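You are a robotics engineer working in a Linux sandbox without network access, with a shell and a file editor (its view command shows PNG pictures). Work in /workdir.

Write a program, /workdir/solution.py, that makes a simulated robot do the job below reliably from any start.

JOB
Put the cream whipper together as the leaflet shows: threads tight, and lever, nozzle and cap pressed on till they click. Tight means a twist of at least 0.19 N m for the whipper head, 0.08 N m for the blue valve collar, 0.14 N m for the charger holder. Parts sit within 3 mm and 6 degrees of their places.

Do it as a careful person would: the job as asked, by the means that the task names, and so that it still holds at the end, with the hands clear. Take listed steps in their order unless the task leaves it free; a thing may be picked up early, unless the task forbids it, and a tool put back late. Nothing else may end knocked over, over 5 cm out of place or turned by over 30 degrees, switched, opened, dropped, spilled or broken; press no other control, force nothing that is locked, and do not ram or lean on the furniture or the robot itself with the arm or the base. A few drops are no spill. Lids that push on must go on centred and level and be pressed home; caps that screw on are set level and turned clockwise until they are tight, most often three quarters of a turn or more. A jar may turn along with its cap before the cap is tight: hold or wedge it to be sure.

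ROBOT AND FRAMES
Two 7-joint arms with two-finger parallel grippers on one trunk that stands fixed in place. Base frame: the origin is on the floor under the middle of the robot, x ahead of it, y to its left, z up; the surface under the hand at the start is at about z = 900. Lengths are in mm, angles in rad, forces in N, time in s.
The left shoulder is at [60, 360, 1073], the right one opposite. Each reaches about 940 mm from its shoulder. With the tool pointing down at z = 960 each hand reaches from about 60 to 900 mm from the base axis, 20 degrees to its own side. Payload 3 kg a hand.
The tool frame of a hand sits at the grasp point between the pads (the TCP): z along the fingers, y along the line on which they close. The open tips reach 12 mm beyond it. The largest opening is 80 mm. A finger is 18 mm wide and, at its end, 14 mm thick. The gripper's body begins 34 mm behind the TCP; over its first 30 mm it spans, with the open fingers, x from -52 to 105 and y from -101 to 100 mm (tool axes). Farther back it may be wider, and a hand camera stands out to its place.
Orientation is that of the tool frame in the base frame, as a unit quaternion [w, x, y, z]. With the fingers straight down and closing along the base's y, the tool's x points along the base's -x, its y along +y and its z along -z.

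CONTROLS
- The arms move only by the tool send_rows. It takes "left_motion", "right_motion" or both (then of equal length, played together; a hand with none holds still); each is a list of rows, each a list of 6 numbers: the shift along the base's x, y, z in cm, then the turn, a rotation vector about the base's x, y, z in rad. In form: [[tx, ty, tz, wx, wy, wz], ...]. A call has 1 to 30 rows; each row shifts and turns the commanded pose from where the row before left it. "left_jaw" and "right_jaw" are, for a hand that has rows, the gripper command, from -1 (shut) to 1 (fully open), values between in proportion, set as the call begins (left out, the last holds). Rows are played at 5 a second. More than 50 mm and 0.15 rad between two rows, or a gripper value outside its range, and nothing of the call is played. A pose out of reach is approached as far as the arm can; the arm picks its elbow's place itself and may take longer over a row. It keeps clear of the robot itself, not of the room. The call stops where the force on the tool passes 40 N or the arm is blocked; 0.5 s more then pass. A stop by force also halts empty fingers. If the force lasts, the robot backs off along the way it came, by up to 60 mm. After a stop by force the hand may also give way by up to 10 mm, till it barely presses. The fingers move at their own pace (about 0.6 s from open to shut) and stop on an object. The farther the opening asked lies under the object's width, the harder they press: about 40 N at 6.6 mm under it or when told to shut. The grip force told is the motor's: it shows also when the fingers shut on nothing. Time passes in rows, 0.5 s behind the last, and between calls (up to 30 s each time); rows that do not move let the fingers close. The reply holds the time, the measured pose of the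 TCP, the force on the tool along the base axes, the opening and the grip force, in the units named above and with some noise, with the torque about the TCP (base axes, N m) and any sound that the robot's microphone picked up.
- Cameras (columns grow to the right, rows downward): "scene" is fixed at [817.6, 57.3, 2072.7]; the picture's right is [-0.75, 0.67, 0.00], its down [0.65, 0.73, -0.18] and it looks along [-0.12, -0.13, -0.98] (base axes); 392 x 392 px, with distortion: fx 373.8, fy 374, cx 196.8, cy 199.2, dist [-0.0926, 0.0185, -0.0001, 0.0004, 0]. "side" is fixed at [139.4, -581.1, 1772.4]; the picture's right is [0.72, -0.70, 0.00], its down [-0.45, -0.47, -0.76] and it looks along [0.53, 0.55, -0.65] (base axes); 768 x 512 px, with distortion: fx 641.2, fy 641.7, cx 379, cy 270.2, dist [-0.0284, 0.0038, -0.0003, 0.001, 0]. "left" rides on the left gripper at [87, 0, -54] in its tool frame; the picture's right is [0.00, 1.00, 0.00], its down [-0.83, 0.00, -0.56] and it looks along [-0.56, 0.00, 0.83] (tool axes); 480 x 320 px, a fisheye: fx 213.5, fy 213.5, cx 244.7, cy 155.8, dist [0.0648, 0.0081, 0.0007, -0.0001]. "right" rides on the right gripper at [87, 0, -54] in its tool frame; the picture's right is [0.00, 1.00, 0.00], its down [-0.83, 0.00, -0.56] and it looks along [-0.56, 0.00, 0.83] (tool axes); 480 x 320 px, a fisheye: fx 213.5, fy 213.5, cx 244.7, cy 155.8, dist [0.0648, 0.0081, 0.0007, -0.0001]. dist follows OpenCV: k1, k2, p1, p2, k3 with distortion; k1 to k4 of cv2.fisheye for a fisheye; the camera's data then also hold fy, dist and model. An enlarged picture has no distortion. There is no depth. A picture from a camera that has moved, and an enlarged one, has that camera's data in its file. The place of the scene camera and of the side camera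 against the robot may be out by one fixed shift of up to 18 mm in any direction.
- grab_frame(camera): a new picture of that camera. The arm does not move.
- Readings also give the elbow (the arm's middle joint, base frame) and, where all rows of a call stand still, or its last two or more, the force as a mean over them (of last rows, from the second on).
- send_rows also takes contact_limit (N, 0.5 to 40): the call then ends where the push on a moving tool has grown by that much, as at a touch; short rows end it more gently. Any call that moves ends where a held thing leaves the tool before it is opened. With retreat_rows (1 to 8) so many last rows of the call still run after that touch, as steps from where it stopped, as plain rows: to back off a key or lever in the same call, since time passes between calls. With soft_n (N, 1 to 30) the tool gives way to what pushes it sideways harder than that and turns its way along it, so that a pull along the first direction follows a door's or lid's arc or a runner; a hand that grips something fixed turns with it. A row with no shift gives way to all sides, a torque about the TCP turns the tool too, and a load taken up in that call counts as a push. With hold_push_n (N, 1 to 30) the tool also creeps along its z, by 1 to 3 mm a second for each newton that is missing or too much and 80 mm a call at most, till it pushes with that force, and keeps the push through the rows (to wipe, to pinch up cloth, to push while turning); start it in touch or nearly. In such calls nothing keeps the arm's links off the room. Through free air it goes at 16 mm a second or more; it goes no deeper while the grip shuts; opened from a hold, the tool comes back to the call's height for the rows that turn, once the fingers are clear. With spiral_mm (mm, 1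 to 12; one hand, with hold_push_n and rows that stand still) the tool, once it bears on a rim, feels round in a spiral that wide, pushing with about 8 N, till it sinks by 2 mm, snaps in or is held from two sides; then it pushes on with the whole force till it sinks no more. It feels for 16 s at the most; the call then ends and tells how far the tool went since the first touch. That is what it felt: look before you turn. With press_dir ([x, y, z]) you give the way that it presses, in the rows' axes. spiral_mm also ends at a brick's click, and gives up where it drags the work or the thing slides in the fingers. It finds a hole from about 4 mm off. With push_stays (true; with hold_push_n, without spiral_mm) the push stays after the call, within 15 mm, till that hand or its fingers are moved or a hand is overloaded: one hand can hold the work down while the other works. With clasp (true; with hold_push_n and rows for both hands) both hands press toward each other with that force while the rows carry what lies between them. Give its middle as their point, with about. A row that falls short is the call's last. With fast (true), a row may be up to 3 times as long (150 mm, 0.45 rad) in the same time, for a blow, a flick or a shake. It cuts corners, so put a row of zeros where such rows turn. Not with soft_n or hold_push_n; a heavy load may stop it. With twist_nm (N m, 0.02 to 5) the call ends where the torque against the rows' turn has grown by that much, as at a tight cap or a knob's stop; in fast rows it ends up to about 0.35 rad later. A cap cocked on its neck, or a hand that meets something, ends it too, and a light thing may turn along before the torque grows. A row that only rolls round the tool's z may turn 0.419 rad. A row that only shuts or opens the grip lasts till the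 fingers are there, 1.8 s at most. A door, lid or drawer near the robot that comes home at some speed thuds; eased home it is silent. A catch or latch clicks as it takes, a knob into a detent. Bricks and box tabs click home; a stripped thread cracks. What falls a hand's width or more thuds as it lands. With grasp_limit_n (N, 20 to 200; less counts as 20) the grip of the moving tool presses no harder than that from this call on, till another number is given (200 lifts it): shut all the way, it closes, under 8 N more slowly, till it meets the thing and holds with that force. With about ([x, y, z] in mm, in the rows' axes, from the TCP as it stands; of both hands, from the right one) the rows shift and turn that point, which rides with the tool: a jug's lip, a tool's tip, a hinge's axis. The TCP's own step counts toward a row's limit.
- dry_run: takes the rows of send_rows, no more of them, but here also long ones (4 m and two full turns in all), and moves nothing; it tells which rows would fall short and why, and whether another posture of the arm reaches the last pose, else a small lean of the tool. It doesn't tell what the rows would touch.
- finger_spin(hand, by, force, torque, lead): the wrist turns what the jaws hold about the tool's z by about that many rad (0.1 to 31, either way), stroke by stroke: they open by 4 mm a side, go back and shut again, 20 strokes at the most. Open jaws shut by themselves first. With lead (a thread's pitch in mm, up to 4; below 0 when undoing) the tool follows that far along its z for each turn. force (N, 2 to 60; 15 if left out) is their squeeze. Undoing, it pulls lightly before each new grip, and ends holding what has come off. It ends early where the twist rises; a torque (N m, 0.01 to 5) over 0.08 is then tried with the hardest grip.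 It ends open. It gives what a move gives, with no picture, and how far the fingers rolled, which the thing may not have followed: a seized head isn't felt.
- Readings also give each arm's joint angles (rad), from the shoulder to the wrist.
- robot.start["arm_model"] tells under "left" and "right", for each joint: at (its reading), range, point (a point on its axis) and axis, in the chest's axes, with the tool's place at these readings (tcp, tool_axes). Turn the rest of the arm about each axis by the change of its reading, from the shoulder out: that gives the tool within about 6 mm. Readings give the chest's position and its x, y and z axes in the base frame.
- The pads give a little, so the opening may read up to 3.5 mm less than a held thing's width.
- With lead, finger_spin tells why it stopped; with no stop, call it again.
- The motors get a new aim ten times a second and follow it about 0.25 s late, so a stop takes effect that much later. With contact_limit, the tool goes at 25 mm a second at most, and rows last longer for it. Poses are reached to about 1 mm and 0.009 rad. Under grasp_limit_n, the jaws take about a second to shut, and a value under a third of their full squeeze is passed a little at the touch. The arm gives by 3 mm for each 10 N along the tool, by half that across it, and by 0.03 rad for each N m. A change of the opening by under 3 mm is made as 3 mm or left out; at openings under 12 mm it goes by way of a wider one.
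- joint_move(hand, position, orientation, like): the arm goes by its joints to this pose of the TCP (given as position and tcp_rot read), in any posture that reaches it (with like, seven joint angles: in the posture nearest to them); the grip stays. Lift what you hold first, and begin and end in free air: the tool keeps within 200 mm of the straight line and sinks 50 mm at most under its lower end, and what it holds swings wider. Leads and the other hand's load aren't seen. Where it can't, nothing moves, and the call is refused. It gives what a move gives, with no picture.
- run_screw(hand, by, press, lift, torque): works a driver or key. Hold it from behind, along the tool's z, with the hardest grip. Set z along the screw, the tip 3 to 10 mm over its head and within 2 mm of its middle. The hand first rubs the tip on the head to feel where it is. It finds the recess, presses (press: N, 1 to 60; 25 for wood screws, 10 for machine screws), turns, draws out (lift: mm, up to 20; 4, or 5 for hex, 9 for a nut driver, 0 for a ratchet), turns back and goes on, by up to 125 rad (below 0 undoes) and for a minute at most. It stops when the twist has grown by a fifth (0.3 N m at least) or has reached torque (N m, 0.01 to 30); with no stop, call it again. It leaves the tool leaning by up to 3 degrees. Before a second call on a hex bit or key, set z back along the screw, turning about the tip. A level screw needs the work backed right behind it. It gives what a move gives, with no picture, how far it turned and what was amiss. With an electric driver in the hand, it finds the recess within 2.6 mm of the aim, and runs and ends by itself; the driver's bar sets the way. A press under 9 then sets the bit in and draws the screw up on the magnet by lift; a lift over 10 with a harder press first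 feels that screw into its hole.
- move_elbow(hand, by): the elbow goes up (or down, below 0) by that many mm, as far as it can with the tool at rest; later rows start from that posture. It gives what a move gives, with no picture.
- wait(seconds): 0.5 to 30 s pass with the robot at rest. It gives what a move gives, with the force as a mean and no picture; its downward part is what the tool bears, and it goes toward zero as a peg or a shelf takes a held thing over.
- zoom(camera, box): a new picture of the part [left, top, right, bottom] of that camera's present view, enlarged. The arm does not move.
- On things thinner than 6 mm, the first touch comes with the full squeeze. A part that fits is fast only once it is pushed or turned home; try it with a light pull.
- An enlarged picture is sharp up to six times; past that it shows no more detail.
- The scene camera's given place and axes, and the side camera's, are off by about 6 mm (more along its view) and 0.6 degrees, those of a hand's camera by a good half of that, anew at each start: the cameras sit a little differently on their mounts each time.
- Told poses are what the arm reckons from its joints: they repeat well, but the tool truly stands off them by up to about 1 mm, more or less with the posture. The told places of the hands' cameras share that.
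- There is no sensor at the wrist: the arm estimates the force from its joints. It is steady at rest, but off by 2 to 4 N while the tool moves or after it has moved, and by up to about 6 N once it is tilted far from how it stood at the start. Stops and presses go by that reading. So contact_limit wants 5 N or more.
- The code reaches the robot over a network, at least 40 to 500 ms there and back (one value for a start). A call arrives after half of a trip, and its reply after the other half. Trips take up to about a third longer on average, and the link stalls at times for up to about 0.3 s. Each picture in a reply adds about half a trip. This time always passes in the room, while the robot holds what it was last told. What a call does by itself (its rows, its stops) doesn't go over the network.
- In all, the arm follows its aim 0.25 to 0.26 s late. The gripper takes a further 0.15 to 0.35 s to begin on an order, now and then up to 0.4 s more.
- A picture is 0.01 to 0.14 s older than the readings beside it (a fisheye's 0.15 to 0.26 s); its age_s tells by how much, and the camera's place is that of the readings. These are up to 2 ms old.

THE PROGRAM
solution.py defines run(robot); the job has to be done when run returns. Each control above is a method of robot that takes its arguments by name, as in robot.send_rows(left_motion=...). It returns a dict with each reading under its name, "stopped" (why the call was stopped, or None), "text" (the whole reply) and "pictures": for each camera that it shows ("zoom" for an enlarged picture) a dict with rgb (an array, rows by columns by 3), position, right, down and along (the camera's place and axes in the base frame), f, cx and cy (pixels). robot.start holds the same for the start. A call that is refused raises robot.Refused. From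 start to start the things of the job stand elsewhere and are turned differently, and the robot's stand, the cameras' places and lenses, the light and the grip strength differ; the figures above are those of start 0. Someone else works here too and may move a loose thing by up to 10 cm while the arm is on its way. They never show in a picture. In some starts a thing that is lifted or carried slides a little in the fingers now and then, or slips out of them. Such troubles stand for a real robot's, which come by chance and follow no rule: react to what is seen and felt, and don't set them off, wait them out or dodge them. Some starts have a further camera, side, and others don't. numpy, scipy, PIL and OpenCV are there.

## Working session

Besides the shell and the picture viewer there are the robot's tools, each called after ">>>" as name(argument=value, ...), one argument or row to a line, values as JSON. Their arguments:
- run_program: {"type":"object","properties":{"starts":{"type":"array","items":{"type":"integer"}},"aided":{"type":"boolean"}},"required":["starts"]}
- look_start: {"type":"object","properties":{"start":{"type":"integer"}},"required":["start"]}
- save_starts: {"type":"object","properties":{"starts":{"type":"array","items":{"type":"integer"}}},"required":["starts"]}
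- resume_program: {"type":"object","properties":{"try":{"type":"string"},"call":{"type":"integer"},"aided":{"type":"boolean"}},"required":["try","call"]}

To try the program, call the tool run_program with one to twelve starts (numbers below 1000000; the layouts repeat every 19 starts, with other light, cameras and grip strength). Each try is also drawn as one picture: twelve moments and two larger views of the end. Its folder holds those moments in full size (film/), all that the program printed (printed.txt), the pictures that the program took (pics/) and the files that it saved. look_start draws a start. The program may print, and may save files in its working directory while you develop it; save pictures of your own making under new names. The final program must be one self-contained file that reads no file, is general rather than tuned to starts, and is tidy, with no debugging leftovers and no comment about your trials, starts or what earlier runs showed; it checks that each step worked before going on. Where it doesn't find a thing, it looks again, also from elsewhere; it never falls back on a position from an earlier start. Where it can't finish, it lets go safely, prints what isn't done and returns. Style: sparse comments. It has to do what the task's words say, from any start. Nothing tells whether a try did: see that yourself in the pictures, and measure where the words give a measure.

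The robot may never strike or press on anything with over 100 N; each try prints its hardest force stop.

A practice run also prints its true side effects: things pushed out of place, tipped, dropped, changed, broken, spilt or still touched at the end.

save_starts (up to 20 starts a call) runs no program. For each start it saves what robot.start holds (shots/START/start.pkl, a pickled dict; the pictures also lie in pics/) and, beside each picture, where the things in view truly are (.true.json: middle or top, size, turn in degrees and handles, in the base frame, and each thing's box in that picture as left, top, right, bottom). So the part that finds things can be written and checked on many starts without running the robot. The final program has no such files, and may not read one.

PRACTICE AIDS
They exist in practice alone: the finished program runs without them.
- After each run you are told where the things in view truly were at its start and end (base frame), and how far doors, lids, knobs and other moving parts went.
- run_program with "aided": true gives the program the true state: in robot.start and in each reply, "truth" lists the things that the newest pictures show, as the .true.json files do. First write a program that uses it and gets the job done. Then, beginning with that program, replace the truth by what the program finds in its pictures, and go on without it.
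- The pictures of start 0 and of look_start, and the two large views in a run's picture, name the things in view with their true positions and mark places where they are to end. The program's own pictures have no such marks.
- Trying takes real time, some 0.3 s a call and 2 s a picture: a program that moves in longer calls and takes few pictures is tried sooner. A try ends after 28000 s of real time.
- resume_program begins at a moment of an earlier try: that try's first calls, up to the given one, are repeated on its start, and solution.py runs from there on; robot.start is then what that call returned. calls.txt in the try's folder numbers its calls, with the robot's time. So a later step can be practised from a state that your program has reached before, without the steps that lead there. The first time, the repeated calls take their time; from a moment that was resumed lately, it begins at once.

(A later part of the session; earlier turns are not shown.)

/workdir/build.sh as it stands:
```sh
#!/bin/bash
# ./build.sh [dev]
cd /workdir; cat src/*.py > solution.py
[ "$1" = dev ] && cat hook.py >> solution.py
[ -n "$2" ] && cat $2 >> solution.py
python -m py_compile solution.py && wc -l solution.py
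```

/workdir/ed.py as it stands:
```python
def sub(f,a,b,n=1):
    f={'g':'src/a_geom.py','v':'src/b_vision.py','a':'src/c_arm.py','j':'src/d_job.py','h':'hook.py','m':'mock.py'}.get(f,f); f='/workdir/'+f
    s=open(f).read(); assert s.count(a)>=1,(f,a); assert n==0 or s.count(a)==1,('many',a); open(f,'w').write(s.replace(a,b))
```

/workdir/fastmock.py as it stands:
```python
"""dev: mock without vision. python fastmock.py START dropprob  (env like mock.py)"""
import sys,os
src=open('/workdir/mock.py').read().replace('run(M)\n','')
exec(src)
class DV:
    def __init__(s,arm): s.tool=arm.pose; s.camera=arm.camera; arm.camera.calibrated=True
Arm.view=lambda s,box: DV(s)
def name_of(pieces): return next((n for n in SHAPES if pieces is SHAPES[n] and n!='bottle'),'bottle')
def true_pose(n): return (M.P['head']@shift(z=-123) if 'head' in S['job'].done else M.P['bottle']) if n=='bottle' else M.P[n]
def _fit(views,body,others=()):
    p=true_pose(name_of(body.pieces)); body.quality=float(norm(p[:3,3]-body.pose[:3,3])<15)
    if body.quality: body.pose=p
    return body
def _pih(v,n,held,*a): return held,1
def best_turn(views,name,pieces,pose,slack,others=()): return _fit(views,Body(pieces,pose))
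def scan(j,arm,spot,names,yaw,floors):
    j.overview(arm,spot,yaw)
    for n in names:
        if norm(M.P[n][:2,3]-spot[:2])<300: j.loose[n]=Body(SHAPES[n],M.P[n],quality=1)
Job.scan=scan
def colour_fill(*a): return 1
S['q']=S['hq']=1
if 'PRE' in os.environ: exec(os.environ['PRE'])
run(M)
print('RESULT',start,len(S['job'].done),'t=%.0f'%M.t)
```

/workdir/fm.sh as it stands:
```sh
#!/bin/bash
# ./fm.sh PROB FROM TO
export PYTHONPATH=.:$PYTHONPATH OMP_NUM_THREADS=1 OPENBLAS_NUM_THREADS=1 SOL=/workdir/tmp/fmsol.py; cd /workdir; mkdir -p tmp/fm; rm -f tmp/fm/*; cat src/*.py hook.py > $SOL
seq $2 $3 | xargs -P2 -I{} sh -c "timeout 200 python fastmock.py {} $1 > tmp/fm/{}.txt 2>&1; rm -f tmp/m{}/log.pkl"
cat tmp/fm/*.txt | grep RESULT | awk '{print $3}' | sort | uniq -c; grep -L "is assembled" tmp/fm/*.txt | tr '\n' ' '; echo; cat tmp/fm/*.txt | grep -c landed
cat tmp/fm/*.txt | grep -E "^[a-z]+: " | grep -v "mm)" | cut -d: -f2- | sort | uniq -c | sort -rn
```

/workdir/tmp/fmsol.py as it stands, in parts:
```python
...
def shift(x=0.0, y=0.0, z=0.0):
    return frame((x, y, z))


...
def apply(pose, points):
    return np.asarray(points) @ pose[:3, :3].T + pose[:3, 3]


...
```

```bash
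cd /workdir; export PYTHONPATH=.:$PYTHONPATH OMP_NUM_THREADS=1 OPENBLAS_NUM_THREADS=1
python - <<'E'
from ed import sub
sub('j', "shift(y=-apply(held, part.pinch)[1]) @ held", "shift(y=-part.aside - apply(held, part.pinch)[1]) @ held")
E
./build.sh dev; timeout 500 ./fm.sh 0 0 18
```

```text
1553 solution.py
     19 9

0
```

```bash
cd /workdir; ./build.sh dev; rm -rf tmp/src044; cp -r src tmp/src044; df -h . | tail -1
```

```text
1553 solution.py
/dev/vda        252G  7.3G   74G   9% /
```

>>> run_program(
  starts=[148,149,150,151,152,153,154,155,156,157,158,159],
  aided=true,
)

```text
start 148: the program ran to its end; ended at 696 s after 354 calls; force stops 0; side effects: none; picture: runs/044_start148/film.png
truly, at the start (base frame, mm): whipper bottle middle [660.0, -60.0, 1033.0], turned -90.0 degrees; red gasket middle [600.0, 90.0, 969.0], turned -90.0 degrees; brass valve middle [600.0, 210.0, 977.0], turned -90.0 degrees; cream charger middle [745.0, -210.0, 997.0], turned -90.0 degrees; whipper head middle [730.0, 95.0, 982.0], turned -90.0 degrees; blue valve collar middle [730.0, 220.0, 983.0], turned -90.0 degrees; blue lever middle [601.0, -200.0, 972.0], turned -90.0 degrees; charger holder middle [745.0, -300.0, 1000.0], turned -90.0 degrees; white nozzle middle [615.0, -300.0, 986.0], turned -90.0 degrees; red nozzle cap middle [675.0, -380.0, 972.0], turned -90.0 degrees; pastry board middle [685.0, -60.0, 938.0], turned -90.0 degrees
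truly, at the end (base frame, mm): whipper bottle middle [579.0, -22.0, 1033.0], turned -99.0 degrees; red gasket middle [579.0, -21.0, 1099.0], turned -107.0 degrees; brass valve middle [577.0, -37.0, 1125.0], turned -81.0 degrees; cream charger middle [581.0, -7.0, 1145.0], turned -53.0 degrees; whipper head middle [579.0, -22.0, 1106.0], turned 83.0 degrees; blue valve collar middle [577.0, -37.0, 1132.0], turned -82.0 degrees; blue lever middle [617.0, -27.0, 1121.0], turned 82.0 degrees; charger holder middle [581.0, -7.0, 1149.0], turned -98.0 degrees; white nozzle middle [577.0, -37.0, 1163.0], turned -8.0 degrees; red nozzle cap middle [577.0, -37.0, 1185.0], turned -24.0 degrees; kitchen scale tare button middle [664.0, 365.0, 919.0], slid to -0.0 (shut 0.0, open 2.0); silicone spatula middle [590.0, 620.0, 906.0], turned -90.0 degrees
truly, parts that move: kitchen scale tare button slides from 0 (shut) to 2 (open) mm: -0 at the start, -0 to -0 on the way, -0 at the end; dial turns from 0 (shut) to 355 (open) degrees: 0 at the start, 0 to 0 on the way, 0 at the end
gasket: in place (+0.6 mm)
head: tight at 0.64 N m (+1.0 mm)
valve: in place (+1.1 mm)
collar: tight at 0.37 N m (+0.8 mm)
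lever: clicked on (-0.4 mm)
charger: in place (+0.6 mm)
holder: tight at 0.37 N m (-0.1 mm)
nozzle: clicked on (+0.3 mm)
cap: clicked on (+0.4 mm)
The whipper is assembled.

start 149: the program ran to its end; ended at 827 s after 372 calls; force stops 0; side effects: none; picture: runs/044_start149/film.png
truly, at the start (base frame, mm): whipper bottle middle [660.0, -10.0, 1033.0], turned -90.0 degrees; red gasket middle [600.0, 140.0, 969.0], turned -90.0 degrees; brass valve middle [600.0, 260.0, 977.0], turned -90.0 degrees; cream charger middle [745.0, -160.0, 997.0], turned -90.0 degrees; whipper head middle [730.0, 145.0, 982.0], turned -90.0 degrees; blue valve collar middle [730.0, 270.0, 983.0], turned -90.0 degrees; blue lever middle [601.0, -150.0, 972.0], turned -90.0 degrees; charger holder middle [745.0, -250.0, 1000.0], turned -90.0 degrees; white nozzle middle [615.0, -250.0, 986.0], turned -90.0 degrees; red nozzle cap middle [675.0, -330.0, 972.0], turned -90.0 degrees; pastry board middle [685.0, -10.0, 938.0], turned -90.0 degrees; kitchen scale tare button middle [664.0, 415.0, 919.0], slid to -0.0 (shut 0.0, open 2.0)
truly, at the end (base frame, mm): whipper bottle middle [580.0, 11.0, 1033.0], turned -100.0 degrees; red gasket middle [580.0, 11.0, 1099.0], turned -100.0 degrees; brass valve middle [579.0, -4.0, 1125.0], turned -82.0 degrees; cream charger middle [582.0, 26.0, 1145.0], turned -53.0 degrees; whipper head middle [580.0, 11.0, 1106.0], turned 83.0 degrees; blue valve collar middle [578.0, -4.0, 1132.0], turned -82.0 degrees; blue lever middle [618.0, 7.0, 1121.0], turned 84.0 degrees; charger holder middle [582.0, 26.0, 1149.0], turned -98.0 degrees; white nozzle middle [578.0, -4.0, 1163.0], turned -8.0 degrees; red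 nozzle cap middle [578.0, -4.0, 1185.0], turned -22.0 degrees; kitchen scale tare button middle [664.0, 415.0, 919.0], slid to -0.0 (shut 0.0, open 2.0)
truly, parts that move: kitchen scale tare button slides from 0 (shut) to 2 (open) mm: -0 at the start, -0 to -0 on the way, -0 at the end; dial turns from 0 (shut) to 355 (open) degrees: 0 at the start, 0 to 0 on the way, 0 at the end
gasket: in place (+0.7 mm)
head: tight at 0.53 N m (+0.9 mm)
valve: in place (+0.8 mm)
collar: tight at 0.29 N m (+0.1 mm)
lever: clicked on (-0.7 mm)
charger: in place (+0.4 mm)
holder: tight at 0.25 N m (-0.5 mm)
nozzle: clicked on (-0.1 mm)
cap: clicked on (-0.3 mm)
The whipper is assembled.

start 150: the program ran to its end; ended at 818 s after 385 calls; force stops 0; side effects: none; picture: runs/044_start150/film.png
truly, at the start (base frame, mm): whipper bottle middle [660.0, -60.0, 1033.0], turned -90.0 degrees; red gasket middle [600.0, 90.0, 969.0], turned -90.0 degrees; brass valve middle [600.0, 210.0, 977.0], turned -90.0 degrees; cream charger middle [745.0, -210.0, 997.0], turned -90.0 degrees; whipper head middle [730.0, 95.0, 982.0], turned -90.0 degrees; blue valve collar middle [730.0, 220.0, 983.0], turned -90.0 degrees; blue lever middle [601.0, -200.0, 972.0], turned -90.0 degrees; charger holder middle [745.0, -300.0, 1000.0], turned -90.0 degrees; white nozzle middle [615.0, -300.0, 986.0], turned -90.0 degrees; red nozzle cap middle [675.0, -380.0, 972.0], turned -90.0 degrees; kitchen scale tare button middle [664.0, 365.0, 919.0], slid to -0.0 (shut 0.0, open 2.0); dial middle [890.0, 250.0, 948.0], turned to 0.0 degrees (shut 0.0, open 355.0); kitchen scale middle [750.0, 420.0, 909.0], turned -90.0 degrees; kitchen timer middle [890.0, 250.0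, 917.0], turned -90.0 degrees; pastry board middle [685.0, -60.0, 938.0], turned -90.0 degrees
truly, at the end (base frame, mm): whipper bottle middle [578.0, -22.0, 1033.0], turned -100.0 degrees; red gasket middle [578.0, -22.0, 1099.0], turned -100.0 degrees; brass valve middle [576.0, -38.0, 1125.0], turned -96.0 degrees; cream charger middle [580.0, -8.0, 1145.0], turned -52.0 degrees; whipper head middle [578.0, -22.0, 1106.0], turned 84.0 degrees; blue valve collar middle [577.0, -38.0, 1132.0], turned -96.0 degrees; blue lever middle [616.0, -26.0, 1121.0], turned 83.0 degrees; charger holder middle [580.0, -7.0, 1149.0], turned -97.0 degrees; white nozzle middle [577.0, -38.0, 1163.0], turned 95.0 degrees; red nozzle cap middle [576.0, -38.0, 1185.0], turned -21.0 degrees; kitchen scale tare button middle [664.0, 365.0, 919.0], slid to -0.0 (shut 0.0, open 2.0); silicone spatula middle [590.0, 620.0, 906.0], turned -90.0 degrees
truly, parts that move: kitchen scale tare button slides from 0 (shut) to 2 (open) mm: -0 at the start, -0 to -0 on the way, -0 at the end; dial turns from 0 (shut) to 355 (open) degrees: 0 at the start, 0 to 0 on the way, 0 at the end
gasket: in place (+0.2 mm)
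head: tight at 0.67 N m (+0.6 mm)
valve: in place (+0.2 mm)
collar: tight at 0.29 N m (-0.1 mm)
lever: clicked on (+0.1 mm)
charger: in place (+1.1 mm)
holder: tight at 0.46 N m (+0.5 mm)
nozzle: the nozzle is not in the fingers
nozzle: the nozzle is not in the fingers
nozzle: clicked on (+1.1 mm)
cap: clicked on (+0.6 mm)
The whipper is assembled.

start 151: the program ran to its end; ended at 874 s after 395 calls; force stops 0; side effects: none; picture: runs/044_start151/film.png
truly, at the start (base frame, mm): whipper bottle middle [660.0, -110.0, 1033.0], turned -90.0 degrees; red gasket middle [600.0, 40.0, 969.0], turned -90.0 degrees; brass valve middle [600.0, 160.0, 977.0], turned -90.0 degrees; cream charger middle [745.0, -260.0, 997.0], turned -90.0 degrees; whipper head middle [730.0, 45.0, 982.0], turned -90.0 degrees; blue valve collar middle [730.0, 170.0, 983.0], turned -90.0 degrees; blue lever middle [601.0, -250.0, 972.0], turned -90.0 degrees; charger holder middle [745.0, -350.0, 1000.0], turned -90.0 degrees; white nozzle middle [615.0, -350.0, 986.0], turned -90.0 degrees; red nozzle cap middle [675.0, -430.0, 972.0], turned -90.0 degrees; pastry board middle [685.0, -110.0, 938.0], turned -90.0 degrees
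truly, at the end (base frame, mm): whipper bottle middle [576.0, -170.0, 1033.0], turned -99.0 degrees; red gasket middle [575.0, -170.0, 1099.0], turned -103.0 degrees; brass valve middle [574.0, -186.0, 1125.0], turned -83.0 degrees; cream charger middle [577.0, -155.0, 1145.0], turned -133.0 degrees; whipper head middle [576.0, -170.0, 1106.0], turned 82.0 degrees; blue valve collar middle [574.0, -186.0, 1132.0], turned -83.0 degrees; blue lever middle [614.0, -176.0, 1121.0], turned 81.0 degrees; charger holder middle [578.0, -155.0, 1149.0], turned -85.0 degrees; white nozzle middle [574.0, -186.0, 1163.0], turned 15.0 degrees; red nozzle cap middle [573.0, -186.0, 1185.0], turned -50.0 degrees; silicone spatula middle [590.0, 570.0, 906.0], turned -90.0 degrees; kitchen scale tare button middle [664.0, 315.0, 919.0], slid to -0.0 (shut 0.0, open 2.0)
truly, parts that move: kitchen scale tare button slides from 0 (shut) to 2 (open) mm: -0 at the start, -0 to -0 on the way, -0 at the end; dial turns from 0 (shut) to 355 (open) degrees: 0 at the start, 0 to 0 on the way, 0 at the end
gasket: in place (-0.0 mm)
head: tight at 0.44 N m (+0.2 mm)
valve: in place (+0.3 mm)
collar: tight at 0.26 N m (-0.3 mm)
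lever: clicked on (-0.0 mm)
charger: the charger is not in the fingers
charger: in place (+0.4 mm)
holder: tight at 0.28 N m (+0.4 mm)
nozzle: clicked on (+0.5 mm)
cap: clicked on (+0.5 mm)
The whipper is assembled.

start 152: the program ran to its end; ended at 885 s after 400 calls; force stops 0; side effects: none; picture: runs/044_start152/film.png
truly, at the start (base frame, mm): whipper bottle middle [660.0, 40.0, 1033.0], turned -90.0 degrees; red gasket middle [600.0, 190.0, 969.0], turned -90.0 degrees; brass valve middle [600.0, 310.0, 977.0], turned -90.0 degrees; cream charger middle [745.0, -110.0, 997.0], turned -90.0 degrees; whipper head middle [730.0, 195.0, 982.0], turned -90.0 degrees; blue valve collar middle [730.0, 320.0, 983.0], turned -90.0 degrees; blue lever middle [601.0, -100.0, 972.0], turned -90.0 degrees; charger holder middle [745.0, -200.0, 1000.0], turned -90.0 degrees; white nozzle middle [615.0, -200.0, 986.0], turned -90.0 degrees; red nozzle cap middle [675.0, -280.0, 972.0], turned -90.0 degrees; kitchen scale tare button middle [664.0, 465.0, 919.0], slid to -0.0 (shut 0.0, open 2.0); pastry board middle [685.0, 40.0, 938.0], turned -90.0 degrees
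truly, at the end (base frame, mm): whipper bottle middle [575.0, 7.0, 1033.0], turned -100.0 degrees; red gasket middle [574.0, 7.0, 1099.0], turned -156.0 degrees; brass valve middle [570.0, -7.0, 1125.0], turned -122.0 degrees; cream charger middle [579.0, 21.0, 1145.0], turned -48.0 degrees; whipper head middle [575.0, 7.0, 1106.0], turned 73.0 degrees; blue valve collar middle [570.0, -8.0, 1132.0], turned -93.0 degrees; blue lever middle [611.0, -4.0, 1121.0], turned 72.0 degrees; charger holder middle [579.0, 22.0, 1149.0], turned -94.0 degrees; white nozzle middle [570.0, -8.0, 1163.0], turned -18.0 degrees; red nozzle cap middle [570.0, -8.0, 1185.0], turned -33.0 degrees; kitchen scale tare button middle [664.0, 465.0, 919.0], slid to -0.0 (shut 0.0, open 2.0)
truly, parts that move: kitchen scale tare button slides from 0 (shut) to 2 (open) mm: -0 at the start, -0 to -0 on the way, -0 at the end; dial turns from 0 (shut) to 355 (open) degrees: 0 at the start, 0 to 0 on the way, 0 at the end
gasket: the bottle is not in the fingers
gasket: it is no longer where it was seen
gasket: in place (+0.5 mm)
head: tight at 0.76 N m (+1.1 mm)
valve: in place (+0.7 mm)
collar: tight at 0.41 N m (+0.3 mm)
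lever: clicked on (+0.3 mm)
charger: in place (+1.4 mm)
holder: tight at 0.46 N m (+0.6 mm)
nozzle: clicked on (+0.9 mm)
cap: clicked on (+0.7 mm)
The whipper is assembled.

start 153: the program ran to its end; ended at 830 s after 392 calls; force stops 0; side effects: none; picture: runs/044_start153/film.png
truly, at the start (base frame, mm): whipper bottle middle [660.0, -60.0, 1033.0], turned -90.0 degrees; red gasket middle [600.0, 90.0, 969.0], turned -90.0 degrees; brass valve middle [600.0, 210.0, 977.0], turned -90.0 degrees; cream charger middle [745.0, -210.0, 997.0], turned -90.0 degrees; whipper head middle [730.0, 95.0, 982.0], turned -90.0 degrees; blue valve collar middle [730.0, 220.0, 983.0], turned -90.0 degrees; blue lever middle [601.0, -200.0, 972.0], turned -90.0 degrees; charger holder middle [745.0, -300.0, 1000.0], turned -90.0 degrees; white nozzle middle [615.0, -300.0, 986.0], turned -90.0 degrees; red nozzle cap middle [675.0, -380.0, 972.0], turned -90.0 degrees; pastry board middle [685.0, -60.0, 938.0], turned -90.0 degrees; kitchen scale tare button middle [664.0, 365.0, 919.0], slid to -0.0 (shut 0.0, open 2.0)
truly, at the end (base frame, mm): whipper bottle middle [579.0, -18.0, 1033.0], turned -100.0 degrees; red gasket middle [578.0, -18.0, 1099.0], turned -97.0 degrees; brass valve middle [577.0, -33.0, 1125.0], turned -99.0 degrees; cream charger middle [581.0, -3.0, 1145.0], turned -40.0 degrees; whipper head middle [579.0, -18.0, 1106.0], turned 82.0 degrees; blue valve collar middle [577.0, -33.0, 1132.0], turned -83.0 degrees; blue lever middle [617.0, -24.0, 1121.0], turned 81.0 degrees; charger holder middle [581.0, -3.0, 1149.0], turned -84.0 degrees; white nozzle middle [577.0, -33.0, 1163.0], turned -37.0 degrees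; red nozzle cap middle [577.0, -33.0, 1185.0], turned -24.0 degrees; kitchen scale tare button middle [664.0, 365.0, 919.0], slid to -0.0 (shut 0.0, open 2.0); silicone spatula middle [590.0, 620.0, 906.0], turned -90.0 degrees
truly, parts that move: kitchen scale tare button slides from 0 (shut) to 2 (open) mm: -0 at the start, -0 to -0 on the way, -0 at the end; dial turns from 0 (shut) to 355 (open) degrees: 0 at the start, 0 to 0 on the way, 0 at the end
gasket: the gasket is not in the fingers
gasket: in place (-0.1 mm)
head: tight at 0.83 N m (+0.5 mm)
valve: in place (+0.4 mm)
collar: tight at 0.33 N m (-0.2 mm)
lever: clicked on (-0.4 mm)
charger: in place (+0.4 mm)
holder: tight at 0.54 N m (+0.1 mm)
nozzle: clicked on (+0.3 mm)
cap: clicked on (+0.1 mm)
The whipper is assembled.

start 154: the program ran to its end; ended at 695 s after 359 calls; force stops 0; side effects: none; picture: runs/044_start154/film.png
truly, at the start (base frame, mm): whipper bottle middle [660.0, -10.0, 1033.0], turned -90.0 degrees; red gasket middle [600.0, 140.0, 969.0], turned -90.0 degrees; brass valve middle [600.0, 260.0, 977.0], turned -90.0 degrees; cream charger middle [745.0, -160.0, 997.0], turned -90.0 degrees; whipper head middle [730.0, 145.0, 982.0], turned -90.0 degrees; blue valve collar middle [730.0, 270.0, 983.0], turned -90.0 degrees; blue lever middle [601.0, -150.0, 972.0], turned -90.0 degrees; charger holder middle [745.0, -250.0, 1000.0], turned -90.0 degrees; white nozzle middle [615.0, -250.0, 986.0], turned -90.0 degrees; red nozzle cap middle [675.0, -330.0, 972.0], turned -90.0 degrees; pastry board middle [685.0, -10.0, 938.0], turned -90.0 degrees
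truly, at the end (base frame, mm): whipper bottle middle [579.0, 12.0, 1033.0], turned -103.0 degrees; red gasket middle [578.0, 12.0, 1099.0], turned -106.0 degrees; brass valve middle [574.0, -3.0, 1125.0], turned -90.0 degrees; cream charger middle [583.0, 26.0, 1145.0], turned -61.0 degrees; whipper head middle [579.0, 12.0, 1106.0], turned 75.0 degrees; blue valve collar middle [574.0, -3.0, 1132.0], turned -90.0 degrees; blue lever middle [615.0, 1.0, 1121.0], turned 75.0 degrees; charger holder middle [582.0, 26.0, 1149.0], turned -90.0 degrees; white nozzle middle [574.0, -3.0, 1163.0], turned -16.0 degrees; red nozzle cap middle [574.0, -3.0, 1185.0], turned -31.0 degrees; kitchen scale tare button middle [664.0, 415.0, 919.0], slid to -0.0 (shut 0.0, open 2.0)
truly, parts that move: kitchen scale tare button slides from 0 (shut) to 2 (open) mm: -0 at the start, -0 to -0 on the way, -0 at the end; dial turns from 0 (shut) to 355 (open) degrees: 0 at the start, 0 to 0 on the way, 0 at the end
gasket: in place (+1.2 mm)
head: tight at 0.78 N m (+1.4 mm)
valve: in place (+1.2 mm)
collar: tight at 0.24 N m (+0.8 mm)
lever: clicked on (+0.0 mm)
charger: in place (+1.1 mm)
holder: tight at 0.55 N m (+0.4 mm)
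nozzle: clicked on (+1.2 mm)
cap: clicked on (+0.7 mm)
The whipper is assembled.

start 155: the program ran to its end; ended at 697 s after 355 calls; force stops 0; side effects: none; picture: runs/044_start155/film.png
truly, at the start (base frame, mm): whipper bottle middle [660.0, -60.0, 1033.0], turned -90.0 degrees; red gasket middle [600.0, 90.0, 969.0], turned -90.0 degrees; brass valve middle [600.0, 210.0, 977.0], turned -90.0 degrees; cream charger middle [745.0, -210.0, 997.0], turned -90.0 degrees; whipper head middle [730.0, 95.0, 982.0], turned -90.0 degrees; blue valve collar middle [730.0, 220.0, 983.0], turned -90.0 degrees; blue lever middle [601.0, -200.0, 972.0], turned -90.0 degrees; charger holder middle [745.0, -300.0, 1000.0], turned -90.0 degrees; white nozzle middle [615.0, -300.0, 986.0], turned -90.0 degrees; red nozzle cap middle [675.0, -380.0, 972.0], turned -90.0 degrees
truly, at the end (base frame, mm): whipper bottle middle [579.0, -18.0, 1033.0], turned -99.0 degrees; red gasket middle [579.0, -18.0, 1099.0], turned -99.0 degrees; brass valve middle [576.0, -33.0, 1125.0], turned -86.0 degrees; cream charger middle [582.0, -4.0, 1145.0], turned -58.0 degrees; whipper head middle [579.0, -18.0, 1106.0], turned 78.0 degrees; blue valve collar middle [576.0, -34.0, 1132.0], turned -87.0 degrees; blue lever middle [616.0, -26.0, 1121.0], turned 78.0 degrees; charger holder middle [582.0, -4.0, 1149.0], turned -87.0 degrees; white nozzle middle [576.0, -34.0, 1163.0], turned -13.0 degrees; red nozzle cap middle [576.0, -34.0, 1185.0], turned -27.0 degrees; kitchen scale tare button middle [664.0, 365.0, 919.0], slid to -0.0 (shut 0.0, open 2.0); silicone spatula middle [590.0, 620.0, 906.0], turned -90.0 degrees
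truly, parts that move: kitchen scale tare button slides from 0 (shut) to 2 (open) mm: -0 at the start, -0 to -0 on the way, -0 at the end; dial turns from 0 (shut) to 355 (open) degrees: 0 at the start, 0 to 0 on the way, 0 at the end
gasket: in place (+0.5 mm)
head: tight at 0.68 N m (+0.9 mm)
valve: in place (+0.9 mm)
collar: tight at 0.40 N m (+0.1 mm)
lever: clicked on (-0.5 mm)
charger: in place (+0.8 mm)
holder: tight at 0.39 N m (+0.2 mm)
nozzle: clicked on (+0.6 mm)
cap: clicked on (+0.4 mm)
The whipper is assembled.

start 156: the program ran to its end; ended at 915 s after 443 calls; force stops 0; side effects: none; picture: runs/044_start156/film.png
truly, at the start (base frame, mm): whipper bottle middle [710.0, -160.0, 1033.0], turned -90.0 degrees; red gasket middle [650.0, -10.0, 969.0], turned -90.0 degrees; brass valve middle [650.0, 110.0, 977.0], turned -90.0 degrees; cream charger middle [795.0, -310.0, 997.0], turned -90.0 degrees; whipper head middle [780.0, -5.0, 982.0], turned -90.0 degrees; blue valve collar middle [780.0, 120.0, 983.0], turned -90.0 degrees; blue lever middle [651.0, -300.0, 972.0], turned -90.0 degrees; charger holder middle [795.0, -400.0, 1000.0], turned -90.0 degrees; white nozzle middle [665.0, -400.0, 986.0], turned -90.0 degrees; red nozzle cap middle [725.0, -480.0, 972.0], turned -90.0 degrees
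truly, at the end (base frame, mm): whipper bottle middle [627.0, -77.0, 1033.0], turned -150.0 degrees; red gasket middle [627.0, -77.0, 1099.0], turned -152.0 degrees; brass valve middle [627.0, -93.0, 1125.0], turned 30.0 degrees; cream charger middle [628.0, -63.0, 1145.0], turned -74.0 degrees; whipper head middle [627.0, -77.0, 1106.0], turned 88.0 degrees; blue valve collar middle [627.0, -93.0, 1132.0], turned -93.0 degrees; blue lever middle [666.0, -78.0, 1121.0], turned 89.0 degrees; charger holder middle [628.0, -62.0, 1149.0], turned -93.0 degrees; white nozzle middle [627.0, -93.0, 1163.0], turned -2.0 degrees; red nozzle cap middle [627.0, -93.0, 1185.0], turned -31.0 degrees; silicone spatula middle [640.0, 520.0, 906.0], turned -90.0 degrees
truly, parts that move: kitchen scale tare button slides from 0 (shut) to 2 (open) mm: -0 at the start, -0 to -0 on the way, -0 at the end; dial turns from 0 (shut) to 355 (open) degrees: 0 at the start, 0 to 0 on the way, 0 at the end
gasket: in place (+0.1 mm)
head: tight at 0.75 N m (+0.4 mm)
valve: in place (+0.4 mm)
collar: tight at 0.26 N m (-0.1 mm)
lever: clicked on (-0.7 mm)
charger: the charger is not in the fingers
charger: it is no longer where it was seen
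charger: it has to be gripped from another side
charger: in place (+0.3 mm)
holder: tight at 0.26 N m (-0.1 mm)
nozzle: clicked on (+0.2 mm)
cap: clicked on (-0.3 mm)
The whipper is assembled.

start 157: the program ran to its end; ended at 753 s after 392 calls; force stops 0; side effects: none; picture: runs/044_start157/film.png
truly, at the start (base frame, mm): whipper bottle middle [710.0, -160.0, 1033.0], turned -90.0 degrees; red gasket middle [650.0, -10.0, 969.0], turned -90.0 degrees; brass valve middle [650.0, 110.0, 977.0], turned -90.0 degrees; cream charger middle [795.0, -310.0, 997.0], turned -90.0 degrees; whipper head middle [780.0, -5.0, 982.0], turned -90.0 degrees; blue valve collar middle [780.0, 120.0, 983.0], turned -90.0 degrees; blue lever middle [651.0, -300.0, 972.0], turned -90.0 degrees; charger holder middle [795.0, -400.0, 1000.0], turned -90.0 degrees; white nozzle middle [665.0, -400.0, 986.0], turned -90.0 degrees; red nozzle cap middle [725.0, -480.0, 972.0], turned -90.0 degrees; pastry board middle [735.0, -160.0, 938.0], turned -90.0 degrees
truly, at the end (base frame, mm): whipper bottle middle [627.0, -66.0, 1033.0], turned -153.0 degrees; red gasket middle [627.0, -66.0, 1099.0], turned -160.0 degrees; brass valve middle [625.0, -82.0, 1125.0], turned 41.0 degrees; cream charger middle [628.0, -51.0, 1145.0], turned -140.0 degrees; whipper head middle [627.0, -66.0, 1106.0], turned 86.0 degrees; blue valve collar middle [626.0, -82.0, 1132.0], turned -33.0 degrees; blue lever middle [665.0, -69.0, 1121.0], turned 85.0 degrees; charger holder middle [628.0, -51.0, 1149.0], turned -94.0 degrees; white nozzle middle [626.0, -82.0, 1163.0], turned -5.0 degrees; red nozzle cap middle [626.0, -82.0, 1185.0], turned -20.0 degrees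; silicone spatula middle [640.0, 520.0, 906.0], turned -90.0 degrees
truly, parts that move: kitchen scale tare button slides from 0 (shut) to 2 (open) mm: -0 at the start, -0 to -0 on the way, -0 at the end; dial turns from 0 (shut) to 355 (open) degrees: 0 at the start, 0 to 0 on the way, 0 at the end
gasket: in place (+0.3 mm)
head: tight at 0.51 N m (+1.2 mm)
valve: in place (+0.9 mm)
collar: it is no longer where it was seen
collar: tight at 0.21 N m (+0.2 mm)
lever: clicked on (-0.1 mm)
charger: in place (+0.8 mm)
holder: tight at 0.23 N m (+0.3 mm)
nozzle: clicked on (+0.6 mm)
cap: clicked on (+0.4 mm)
The whipper is assembled.

start 158: the program ran to its end; ended at 690 s after 356 calls; force stops 0; side effects: none; picture: runs/044_start158/film.png
truly, at the start (base frame, mm): whipper bottle middle [660.0, -60.0, 1033.0], turned -90.0 degrees; red gasket middle [600.0, 90.0, 969.0], turned -90.0 degrees; brass valve middle [600.0, 210.0, 977.0], turned -90.0 degrees; cream charger middle [745.0, -210.0, 997.0], turned -90.0 degrees; whipper head middle [730.0, 95.0, 982.0], turned -90.0 degrees; blue valve collar middle [730.0, 220.0, 983.0], turned -90.0 degrees; blue lever middle [601.0, -200.0, 972.0], turned -90.0 degrees; charger holder middle [745.0, -300.0, 1000.0], turned -90.0 degrees; white nozzle middle [615.0, -300.0, 986.0], turned -90.0 degrees; red nozzle cap middle [675.0, -380.0, 972.0], turned -90.0 degrees
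truly, at the end (base frame, mm): whipper bottle middle [573.0, -23.0, 1033.0], turned -101.0 degrees; red gasket middle [573.0, -22.0, 1099.0], turned -101.0 degrees; brass valve middle [571.0, -38.0, 1125.0], turned -84.0 degrees; cream charger middle [575.0, -7.0, 1145.0], turned -39.0 degrees; whipper head middle [573.0, -23.0, 1106.0], turned 81.0 degrees; blue valve collar middle [570.0, -38.0, 1132.0], turned -84.0 degrees; blue lever middle [611.0, -28.0, 1121.0], turned 82.0 degrees; charger holder middle [575.0, -8.0, 1149.0], turned -84.0 degrees; white nozzle middle [570.0, -38.0, 1163.0], turned 12.0 degrees; red nozzle cap middle [570.0, -38.0, 1185.0], turned -24.0 degrees; kitchen scale tare button middle [664.0, 365.0, 919.0], slid to -0.0 (shut 0.0, open 2.0); silicone spatula middle [590.0, 620.0, 906.0], turned -90.0 degrees
truly, parts that move: kitchen scale tare button slides from 0 (shut) to 2 (open) mm: -0 at the start, -0 to -0 on the way, -0 at the end; dial turns from 0 (shut) to 355 (open) degrees: 0 at the start, 0 to 0 on the way, 0 at the end
gasket: in place (-0.0 mm)
head: tight at 0.40 N m (+0.5 mm)
valve: in place (+0.5 mm)
collar: tight at 0.22 N m (-0.2 mm)
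lever: clicked on (-0.4 mm)
charger: in place (+0.6 mm)
holder: tight at 0.30 N m (-0.1 mm)
nozzle: clicked on (+0.1 mm)
cap: clicked on (+0.2 mm)
The whipper is assembled.

start 159: the program ran to its end; ended at 751 s after 348 calls; force stops 0; side effects: none; picture: runs/044_start159/film.png
truly, at the start (base frame, mm): whipper bottle middle [660.0, -60.0, 1033.0], turned -90.0 degrees; red gasket middle [600.0, 90.0, 969.0], turned -90.0 degrees; brass valve middle [600.0, 210.0, 977.0], turned -90.0 degrees; cream charger middle [745.0, -210.0, 997.0], turned -90.0 degrees; whipper head middle [730.0, 95.0, 982.0], turned -90.0 degrees; blue valve collar middle [730.0, 220.0, 983.0], turned -90.0 degrees; blue lever middle [601.0, -200.0, 972.0], turned -90.0 degrees; charger holder middle [745.0, -300.0, 1000.0], turned -90.0 degrees; white nozzle middle [615.0, -300.0, 986.0], turned -90.0 degrees; red nozzle cap middle [675.0, -380.0, 972.0], turned -90.0 degrees; pastry board middle [685.0, -60.0, 938.0], turned -90.0 degrees
truly, at the end (base frame, mm): whipper bottle middle [583.0, -22.0, 1033.0], turned -99.0 degrees; red gasket middle [582.0, -22.0, 1099.0], turned -95.0 degrees; brass valve middle [581.0, -37.0, 1125.0], turned -96.0 degrees; cream charger middle [585.0, -7.0, 1145.0], turned -37.0 degrees; whipper head middle [583.0, -22.0, 1106.0], turned 84.0 degrees; blue valve collar middle [581.0, -38.0, 1132.0], turned -96.0 degrees; blue lever middle [621.0, -27.0, 1121.0], turned 83.0 degrees; charger holder middle [584.0, -7.0, 1149.0], turned -97.0 degrees; white nozzle middle [581.0, -38.0, 1163.0], turned -7.0 degrees; red nozzle cap middle [581.0, -38.0, 1185.0], turned -23.0 degrees; silicone spatula middle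 [590.0, 620.0, 906.0], turned -90.0 degrees
truly, parts that move: dial turns from 0 (shut) to 355 (open) degrees: 0 at the start, 0 to 0 on the way, 0 at the end; kitchen scale tare button slides from 0 (shut) to 2 (open) mm: -0 at the start, -0 to -0 on the way, -0 at the end
gasket: in place (+0.6 mm)
head: tight at 0.54 N m (+1.0 mm)
valve: in place (+0.8 mm)
collar: tight at 0.35 N m (+0.3 mm)
lever: clicked on (-0.5 mm)
charger: in place (+0.4 mm)
holder: tight at 0.38 N m (-0.1 mm)
nozzle: clicked on (+0.2 mm)
cap: clicked on (+0.1 mm)
The whipper is assembled.
```

```bash
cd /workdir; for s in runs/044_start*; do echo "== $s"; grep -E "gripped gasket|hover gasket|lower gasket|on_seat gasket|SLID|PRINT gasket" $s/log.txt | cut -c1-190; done
```

```text
== runs/044_start148
  71.6 gripped gasket q1.00 skew 0 err [-0.4 -0.6 -0. ] o 11.2 18.8
  76.5 hover gasket yaw -1 lean 0 q0.64 whipper err [ 0.2 -0.1 -0. ] held q1.00 [ -0.1 -15.5  17.8] err [ 0.2 -0.2  0.8]
  83.5 lower gasket True off [ 0.5 -0.3  3. ] | gasket 578,-67,1096 y-7 t1
 100.2 on_seat gasket q0.98 err [-1.  -0.2  0.1]
 100.2 PRINT gasket: in place (+0.6 mm)
 122.9    SLID [-0.   0.  20.7] -> [-0.3 -0.1 22.1] q0.62 err [ 0.2 -0.5 -0.5] dyaw -1.1
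== runs/044_start149
  94.8 gripped gasket q0.99 skew 0 err [-0.4  0.4 -0.1] o 11.2 19.5
 100.3 hover gasket yaw 1 lean 0 q0.64 whipper err [ 0.1 -0.  -0. ] held q0.87 [  0.1 -15.5  17.8] err [ 0.5 -0.   0.1]
 108.9 lower gasket True off [ 0.5 -0.3  2.7] | gasket 581,-16,1097 y0 t1
 128.3 on_seat gasket q0.94 err [-0.1 -0.6 -0.3]
 128.3 PRINT gasket: in place (+0.7 mm)
== runs/044_start150
  88.4 gripped gasket q1.00 skew 0 err [-0.2 -0.4 -0. ] o 11.2 16.6
  93.6 hover gasket yaw 2 lean 0 q0.65 whipper err [-0.2  0.2 -0. ] held q0.95 [  0.1 -15.5  17.6] err [0.2 0.4 0.3]
 101.6 lower gasket True off [-0.1  0.2  2.7] | gasket 579,-67,1097 y1 t0
 119.5 on_seat gasket q0.98 err [-0.9  0.3 -0. ]
 119.5 PRINT gasket: in place (+0.2 mm)
== runs/044_start151
  84.2 gripped gasket q1.00 skew 0 err [0.6 0.8 1. ] tilt 0/true 5 o 11.3 17.7
  96.2 hover gasket yaw 3 lean 0 q0.62 whipper err [ 0.3  0.  -0. ] held q0.53 [ -0.7 -15.5  17.9] err [1.4 0.9 0.5] tilt 0/true 5
 104.4 lower gasket True off [1.1 0.3 2.3] | gasket 575,-96,1095 y2 t5
 123.6 on_seat gasket q0.95 err [ 0.5 -0.4 -0.2]
 123.6 PRINT gasket: in place (-0.0 mm)
== runs/044_start152
  58.1 PRINT gasket: the bottle is not in the fingers
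 140.4 PRINT gasket: it is no longer where it was seen
 159.4 gripped gasket q1.00 skew 0 err [ 0.3 -0.2 -0. ] o 10.7 16.1
 165.2 hover gasket yaw -3 lean 0 q0.71 whipper err [ 0.5  0.3 -0. ] held q0.89 [  0.  -15.5  18.1] err [ 0.2 -0.3 -0.3]
 173.0 lower gasket True off [0.2 0.5 2.5] | gasket 575,38,1097 y-53 t1
 191.7 on_seat gasket q0.98 err [-0.1 -0.   0.1]
 191.7 PRINT gasket: in place (+0.5 mm)
 664.6    SLID [ 0.   0.  58.4] -> [ 0.8 -0.2 73.5] q0.90 err [ 0.2 -0.7  0. ]
== runs/044_start153
  80.3 gripped gasket q0.99 skew 0 err [ 0.  -0.  -0.2] o 11.2 20.5
  84.8 PRINT gasket: the gasket is not in the fingers
 119.5 gripped gasket q1.00 skew 0 err [ 0.1 -0.4 -0. ] tilt 0/true 4 o 11.5 18.6
 131.2 hover gasket yaw 3 lean 0 q0.67 whipper err [-0.4 -0.  -0. ] held q0.60 [ -0.6 -15.5  17.3] err [0.  0.2 0.5] tilt 0/true 3
 139.0 lower gasket True off [ 0.  -0.   2.8] | gasket 579,-93,1096 y3 t3
 157.1 on_seat gasket q0.98 err [-0.2 -0.   0.2]
 157.1 PRINT gasket: in place (-0.1 mm)
 505.9    SLID [-6.2  0.  14.5] -> [-9.4  0.6 21. ] q0.61 err [ 0.5 -0.5  7. ] dyaw 1.8 tilt 15/true 27
== runs/044_start154
  71.1 gripped gasket q1.00 skew 0 err [-0.   0.3 -0.2] o 11.4 16.7
  76.0 hover gasket yaw -2 lean 0 q0.65 whipper err [-0.4 -0.1 -0. ] held q0.73 [ -0.1 -15.5  17.9] err [-0.   0.3  0.4] tilt 0/true 2
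  82.5 lower gasket True off [ 0.3 -0.2  3.2] | gasket 578,-19,1097 y-3 t1
  98.6 on_seat gasket q0.99 err [-1.1 -0.2  0.3]
  98.6 PRINT gasket: in place (+1.2 mm)
== runs/044_start155
  75.4 gripped gasket q0.98 skew 0 err [-0.4 -0.2 -0.1] o 11.3 17.3
  80.9 hover gasket yaw -1 lean 0 q0.63 whipper err [-0.2  0.4 -0. ] held q0.98 [  0.2 -15.5  17.8] err [-0.4 -0.2  0.4]
  87.7 lower gasket True off [-0.1  0.2  2.9] | gasket 579,-78,1097 y0 t0
 104.0 on_seat gasket q1.00 err [-0.5 -0.8 -0.1]
 104.0 PRINT gasket: in place (+0.5 mm)
== runs/044_start156
  81.2 gripped gasket q1.00 skew 0 err [-1.7 -0.6 -0.2] o 11.0 18.0
  92.4 hover gasket yaw -4 lean 0 q0.61 whipper err [-0.9 -1.  -0. ] held q0.96 [  0.7 -15.5  18.1] err [-1.6 -1.1  0.6]
  99.5 lower gasket True off [-0.2  0.1  2. ] | gasket 629,-31,1096 y-3 t1
 116.8 on_seat gasket q0.96 err [-0.7 -1.1 -0.8]
 116.8 PRINT gasket: in place (+0.1 mm)
== runs/044_start157
  74.5 gripped gasket q0.94 skew 0 err [ 0.6  0.5 -0.1] tilt 0/true 2 o 11.3 17.3
  84.9 hover gasket yaw -3 lean 0 q0.61 whipper err [-0.5  0.5 -0. ] held q0.71 [ -0.4 -15.5  17.5] err [0.9 0.1 0.2] tilt 0/true 2
  91.6 lower gasket True off [0.4 0.  3.3] | gasket 626,-36,1097 y-5 t1
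 108.2 on_seat gasket q1.00 err [-0.3 -0.2  0.2] tilt 2/true 0
 108.2 PRINT gasket: in place (+0.3 mm)
 504.1    SLID [ 0.6 -0.  52. ] -> [-2.   0.4 50.4] q0.79 err [-0.6  0.2  1.4] tilt 2/true 1
== runs/044_start158
  74.0 gripped gasket q0.96 skew 0 err [-0.6  0.  -0.1] o 11.2 18.1
  78.9 hover gasket yaw 2 lean 0 q0.63 whipper err [-0.8 -0.3 -0. ] held q0.95 [  0.  -15.5  17.4] err [-0.9 -0.3 -0. ]
  85.6 lower gasket True off [-0.2 -0.   2.6] | gasket 573,-69,1097 y1 t1
 102.1 on_seat gasket q0.97 err [-1.4 -0.6  0.5]
 102.1 PRINT gasket: in place (-0.0 mm)
== runs/044_start159
  79.2 gripped gasket q0.97 skew 0 err [ 1.   0.2 -0.1] o 11.0 18.7
  84.5 hover gasket yaw 6 lean 0 q0.64 whipper err [ 0.3  0.2 -0. ] held q0.89 [ -0.4 -15.5  17.9] err [ 0.1  0.  -0.5]
  92.2 lower gasket True off [0.3 0.3 2.7] | gasket 583,-67,1097 y5 t1
 109.9 on_seat gasket q0.95 err [ 0.1 -0.3 -0.5]
 109.9 PRINT gasket: in place (+0.6 mm)
```

```bash
cd /workdir; sed -n '/inspect/,/PRINT gasket: in/p' runs/044_start152/log.txt | head -40 | cut -c1-260; echo; sed -n '/inspect/,/PRINT gasket: in/p' runs/044_start153/log.txt | head -22 | cut -c1-260
```

```text
  35.0 inspect right q0.74 err [-0.3  0.4 -0. ] cam [ 2.8  1.3  1.8 -0.3  0.  -0.1]
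  55.7 hold right q0.37 [ 657.7   40.3 1019.2] | bottle 660,41,964 y0 t0
  58.1     slide_bottle/go [ 572.9   36.4 1018.4] F [-1.6  0.8 -1.5] o 20.6 0.0 | gasket 600,190,964 y0 t0 stopped in row 8 (right hand): the held thing left the tool; the commanded pose is now the measured one
  58.1 PRINT gasket: the bottle is not in the fingers
  58.1 trouble [ 430.3  399.5 1259.6] | gasket 600,190,964 y0 t0
  60.8 cleared | gasket 600,190,964 y0 t0
  63.7 scan left [596.2 194.2]
  63.7   found gasket q1.00 err [-4.2  2.3  0. ]
  85.6 inspect right q0.04 err [-40.1  -1.5  -0. ] cam [ 2.8  1.3  1.8 -0.3  0.  -0.1]
 100.1 inspect right q0.68 err [ 0.   0.6 -0. ] cam [ 2.5  1.5  1.6 -0.3  0.  -0.1]
 121.6 hold right q0.39 [ 613.2   38.2 1018.9] | bottle 615,39,964 y4 t0
 127.2 PLAN gasket left yaw 0 lean 0 bottle [575.3  37.3] | bottle 576,37,964 y4 t0
 135.6 inspect left q0.67 err [ 1.   0.2 -0. ] cam [-2.9  3.7 -3.  -0.1 -0.1  0.1]
 140.4 PRINT gasket: it is no longer where it was seen
 140.4 trouble [ 595.6  208.3 1022.1] | gasket 618,240,964 y-5 t0
 143.7 cleared | gasket 618,240,964 y-5 t0
 145.9 scan left [595.8 192.3]
 145.9   found gasket q1.00 err [ 0.6 -0.3  0. ]
 145.9 PLAN gasket left yaw 45 lean 0 bottle [576.   37.2] | bottle 575,37,964 y4 t0
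 159.4 gripped gasket q1.00 skew 0 err [ 0.3 -0.2 -0. ] o 10.7 16.1
 165.2 hover gasket yaw -3 lean 0 q0.71 whipper err [ 0.5  0.3 -0. ] held q0.89 [  0.  -15.5  18.1] err [ 0.2 -0.3 -0.3]
 173.0     lower/go [ 576.7   53.2 1114.6] F [-1.7 -0.6  0.5] o 10.5 16.8 | gasket 575,38,1097 y-53 t1
 173.0 lower gasket True off [0.2 0.5 2.5] | gasket 575,38,1097 y-53 t1
 184.2 probe gasket 0.5 | gasket 575,37,1094 y-51 t0 | bottle 575,37,964 y4 t0
 191.7 on_seat gasket q0.98 err [-0.1 -0.   0.1]
 191.7 PRINT gasket: in place (+0.5 mm)
 199.0 inspect left q0.53 err [ 0.6  0.4 -0. ] cam [-3.   3.8 -3.1 -0.1 -0.   0.1]
 199.0 PLAN head left yaw 0 lean 0 bottle [575.6  37.4] | bottle 575,37,964 y4 t0
 211.1 gripped head q0.76 skew 0 err [ 0.4 -0.1 -0.2] dyaw -0.3 o 57.5 30.9
 216.8 hover head yaw -3 lean 0 q0.61 whipper err [ 0.6  0.2 -0. ] held q0.64 [-0.3 -0.  21.5] err [ 0.5  0.2 -0.4] dyaw -0.1
 225.2     lower/go [ 575.4   37.4 1116.5] F [-0.4  0.  -0.2] o 57.5 31.0 | head 575,37,1095 y-3 t0
 225.2 lower head True off [0.  0.1 8. ] | head 575,37,1095 y-3 t0
 285.5    twist 0.70 F 31 | head 574,38,1087 y171 t0 | bottle 574,38,964 y-2 t0
 288.8    twist 0.76 F 31 | head 574,38,1087 y165 t0 | bottle 574,38,964 y-8 t0
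 299.8 probe head 1.1 | head 574,37,1087 y165 t0 | bottle 574,37,964 y-8 t0
 299.8 PRINT head: tight at 0.76 N m (+1.1 mm)
 307.5 inspect left q0.72 err [ 0.5  0.6 -0. ] dyaw -0.3 cam [-3.   3.8 -2.9 -0.1 -0.   0.1]
 307.5 read_head q0.72 err [ 0.5  0.6 -0. ] dyaw -0.3 | head 574,37,1087 y165 t0
 307.5 PLAN valve left yaw 0 lean 0 bottle [574.5  37.6] | bottle 574,37,964 y-8 t0
 322.9 gripped valve q0.94 skew 0 err [-0.1  0.6 -0. ] o 10.7 31.1

  33.4 inspect right q0.71 err [-0.1  0.  -0. ] cam [-2.4  1.   0.6  0.1  0.2  0.2]
  54.0 hold right q0.51 [ 658.   -60.  1018.7] | bottle 660,-60,964 y0 t0
  59.9 PLAN gasket left yaw 0 lean 0 bottle [578.8 -63. ] | bottle 579,-63,964 y0 t0
  68.6 inspect left q0.65 err [-0.2 -0.2 -0. ] cam [-0.2  2.6 -3.5 -0.2  0.   0. ]
  80.3 gripped gasket q0.99 skew 0 err [ 0.  -0.  -0.2] o 11.2 20.5
  84.8     travel/go [ 589.5   26.8 1161.6] F [2.3 0.7 0.7] o 0.0 27.1 | gasket 594,42,964 y0 t0 heard: thud stopped in row 10 (left hand): the held thing left the tool; the commanded pose is now the measured one
  84.8 PRINT gasket: the gasket is not in the fingers
  84.8 trouble [ 589.5   26.8 1161.6] | gasket 594,42,964 y0 t0
  87.8 cleared | gasket 594,42,964 y0 t0
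  90.2 scan left [589.   27.1]
  90.2   found gasket q1.00 err [-0.9 -0.5  0. ]
  97.7 PLAN gasket left yaw 0 lean 0 bottle [ 578.6 -123.1] | bottle 579,-123,964 y0 t0
 105.2 inspect left q0.65 err [-0.3 -0.1 -0. ] cam [-0.2  2.7 -3.6 -0.2  0.   0. ]
 119.5 gripped gasket q1.00 skew 0 err [ 0.1 -0.4 -0. ] tilt 0/true 4 o 11.5 18.6
 131.2 hover gasket yaw 3 lean 0 q0.67 whipper err [-0.4 -0.  -0. ] held q0.60 [ -0.6 -15.5  17.3] err [0.  0.2 0.5] tilt 0/true 3
 139.0     lower/go [ 578.2  -77.6 1114.1] F [1.2 0.2 0.5] o 11.2 17.6 | gasket 579,-93,1096 y3 t3
 139.0 lower gasket True off [ 0.  -0.   2.8] | gasket 579,-93,1096 y3 t3
 149.8 probe gasket -0.1 | gasket 579,-93,1094 y3 t0 | bottle 580,-93,964 y0 t0
 157.1 on_seat gasket q0.98 err [-0.2 -0.   0.2]
 157.1 PRINT gasket: in place (-0.1 mm)
 164.2 inspect left q0.56 err [-0.1  0.1 -0. ] cam [-0.3  2.9 -4.1 -0.2  0.   0. ]
 164.2 PLAN head left yaw 0 lean 0 bottle [579.9 -92.9] | bottle 580,-93,964 y0 t0
```

```bash
cd /workdir; ./build.sh; python -m pyflakes solution.py 2>&1 | head; awk 'length>115' solution.py | wc -l; grep -nE "truth|open\(|pickle|debug" solution.py; md5sum solution.py; cp solution.py tmp/final045.py
```

```text
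1455 solution.py
python3.13: No module named pyflakes
0
b7b6053e06b776676660071bf6dab4df  solution.py
```

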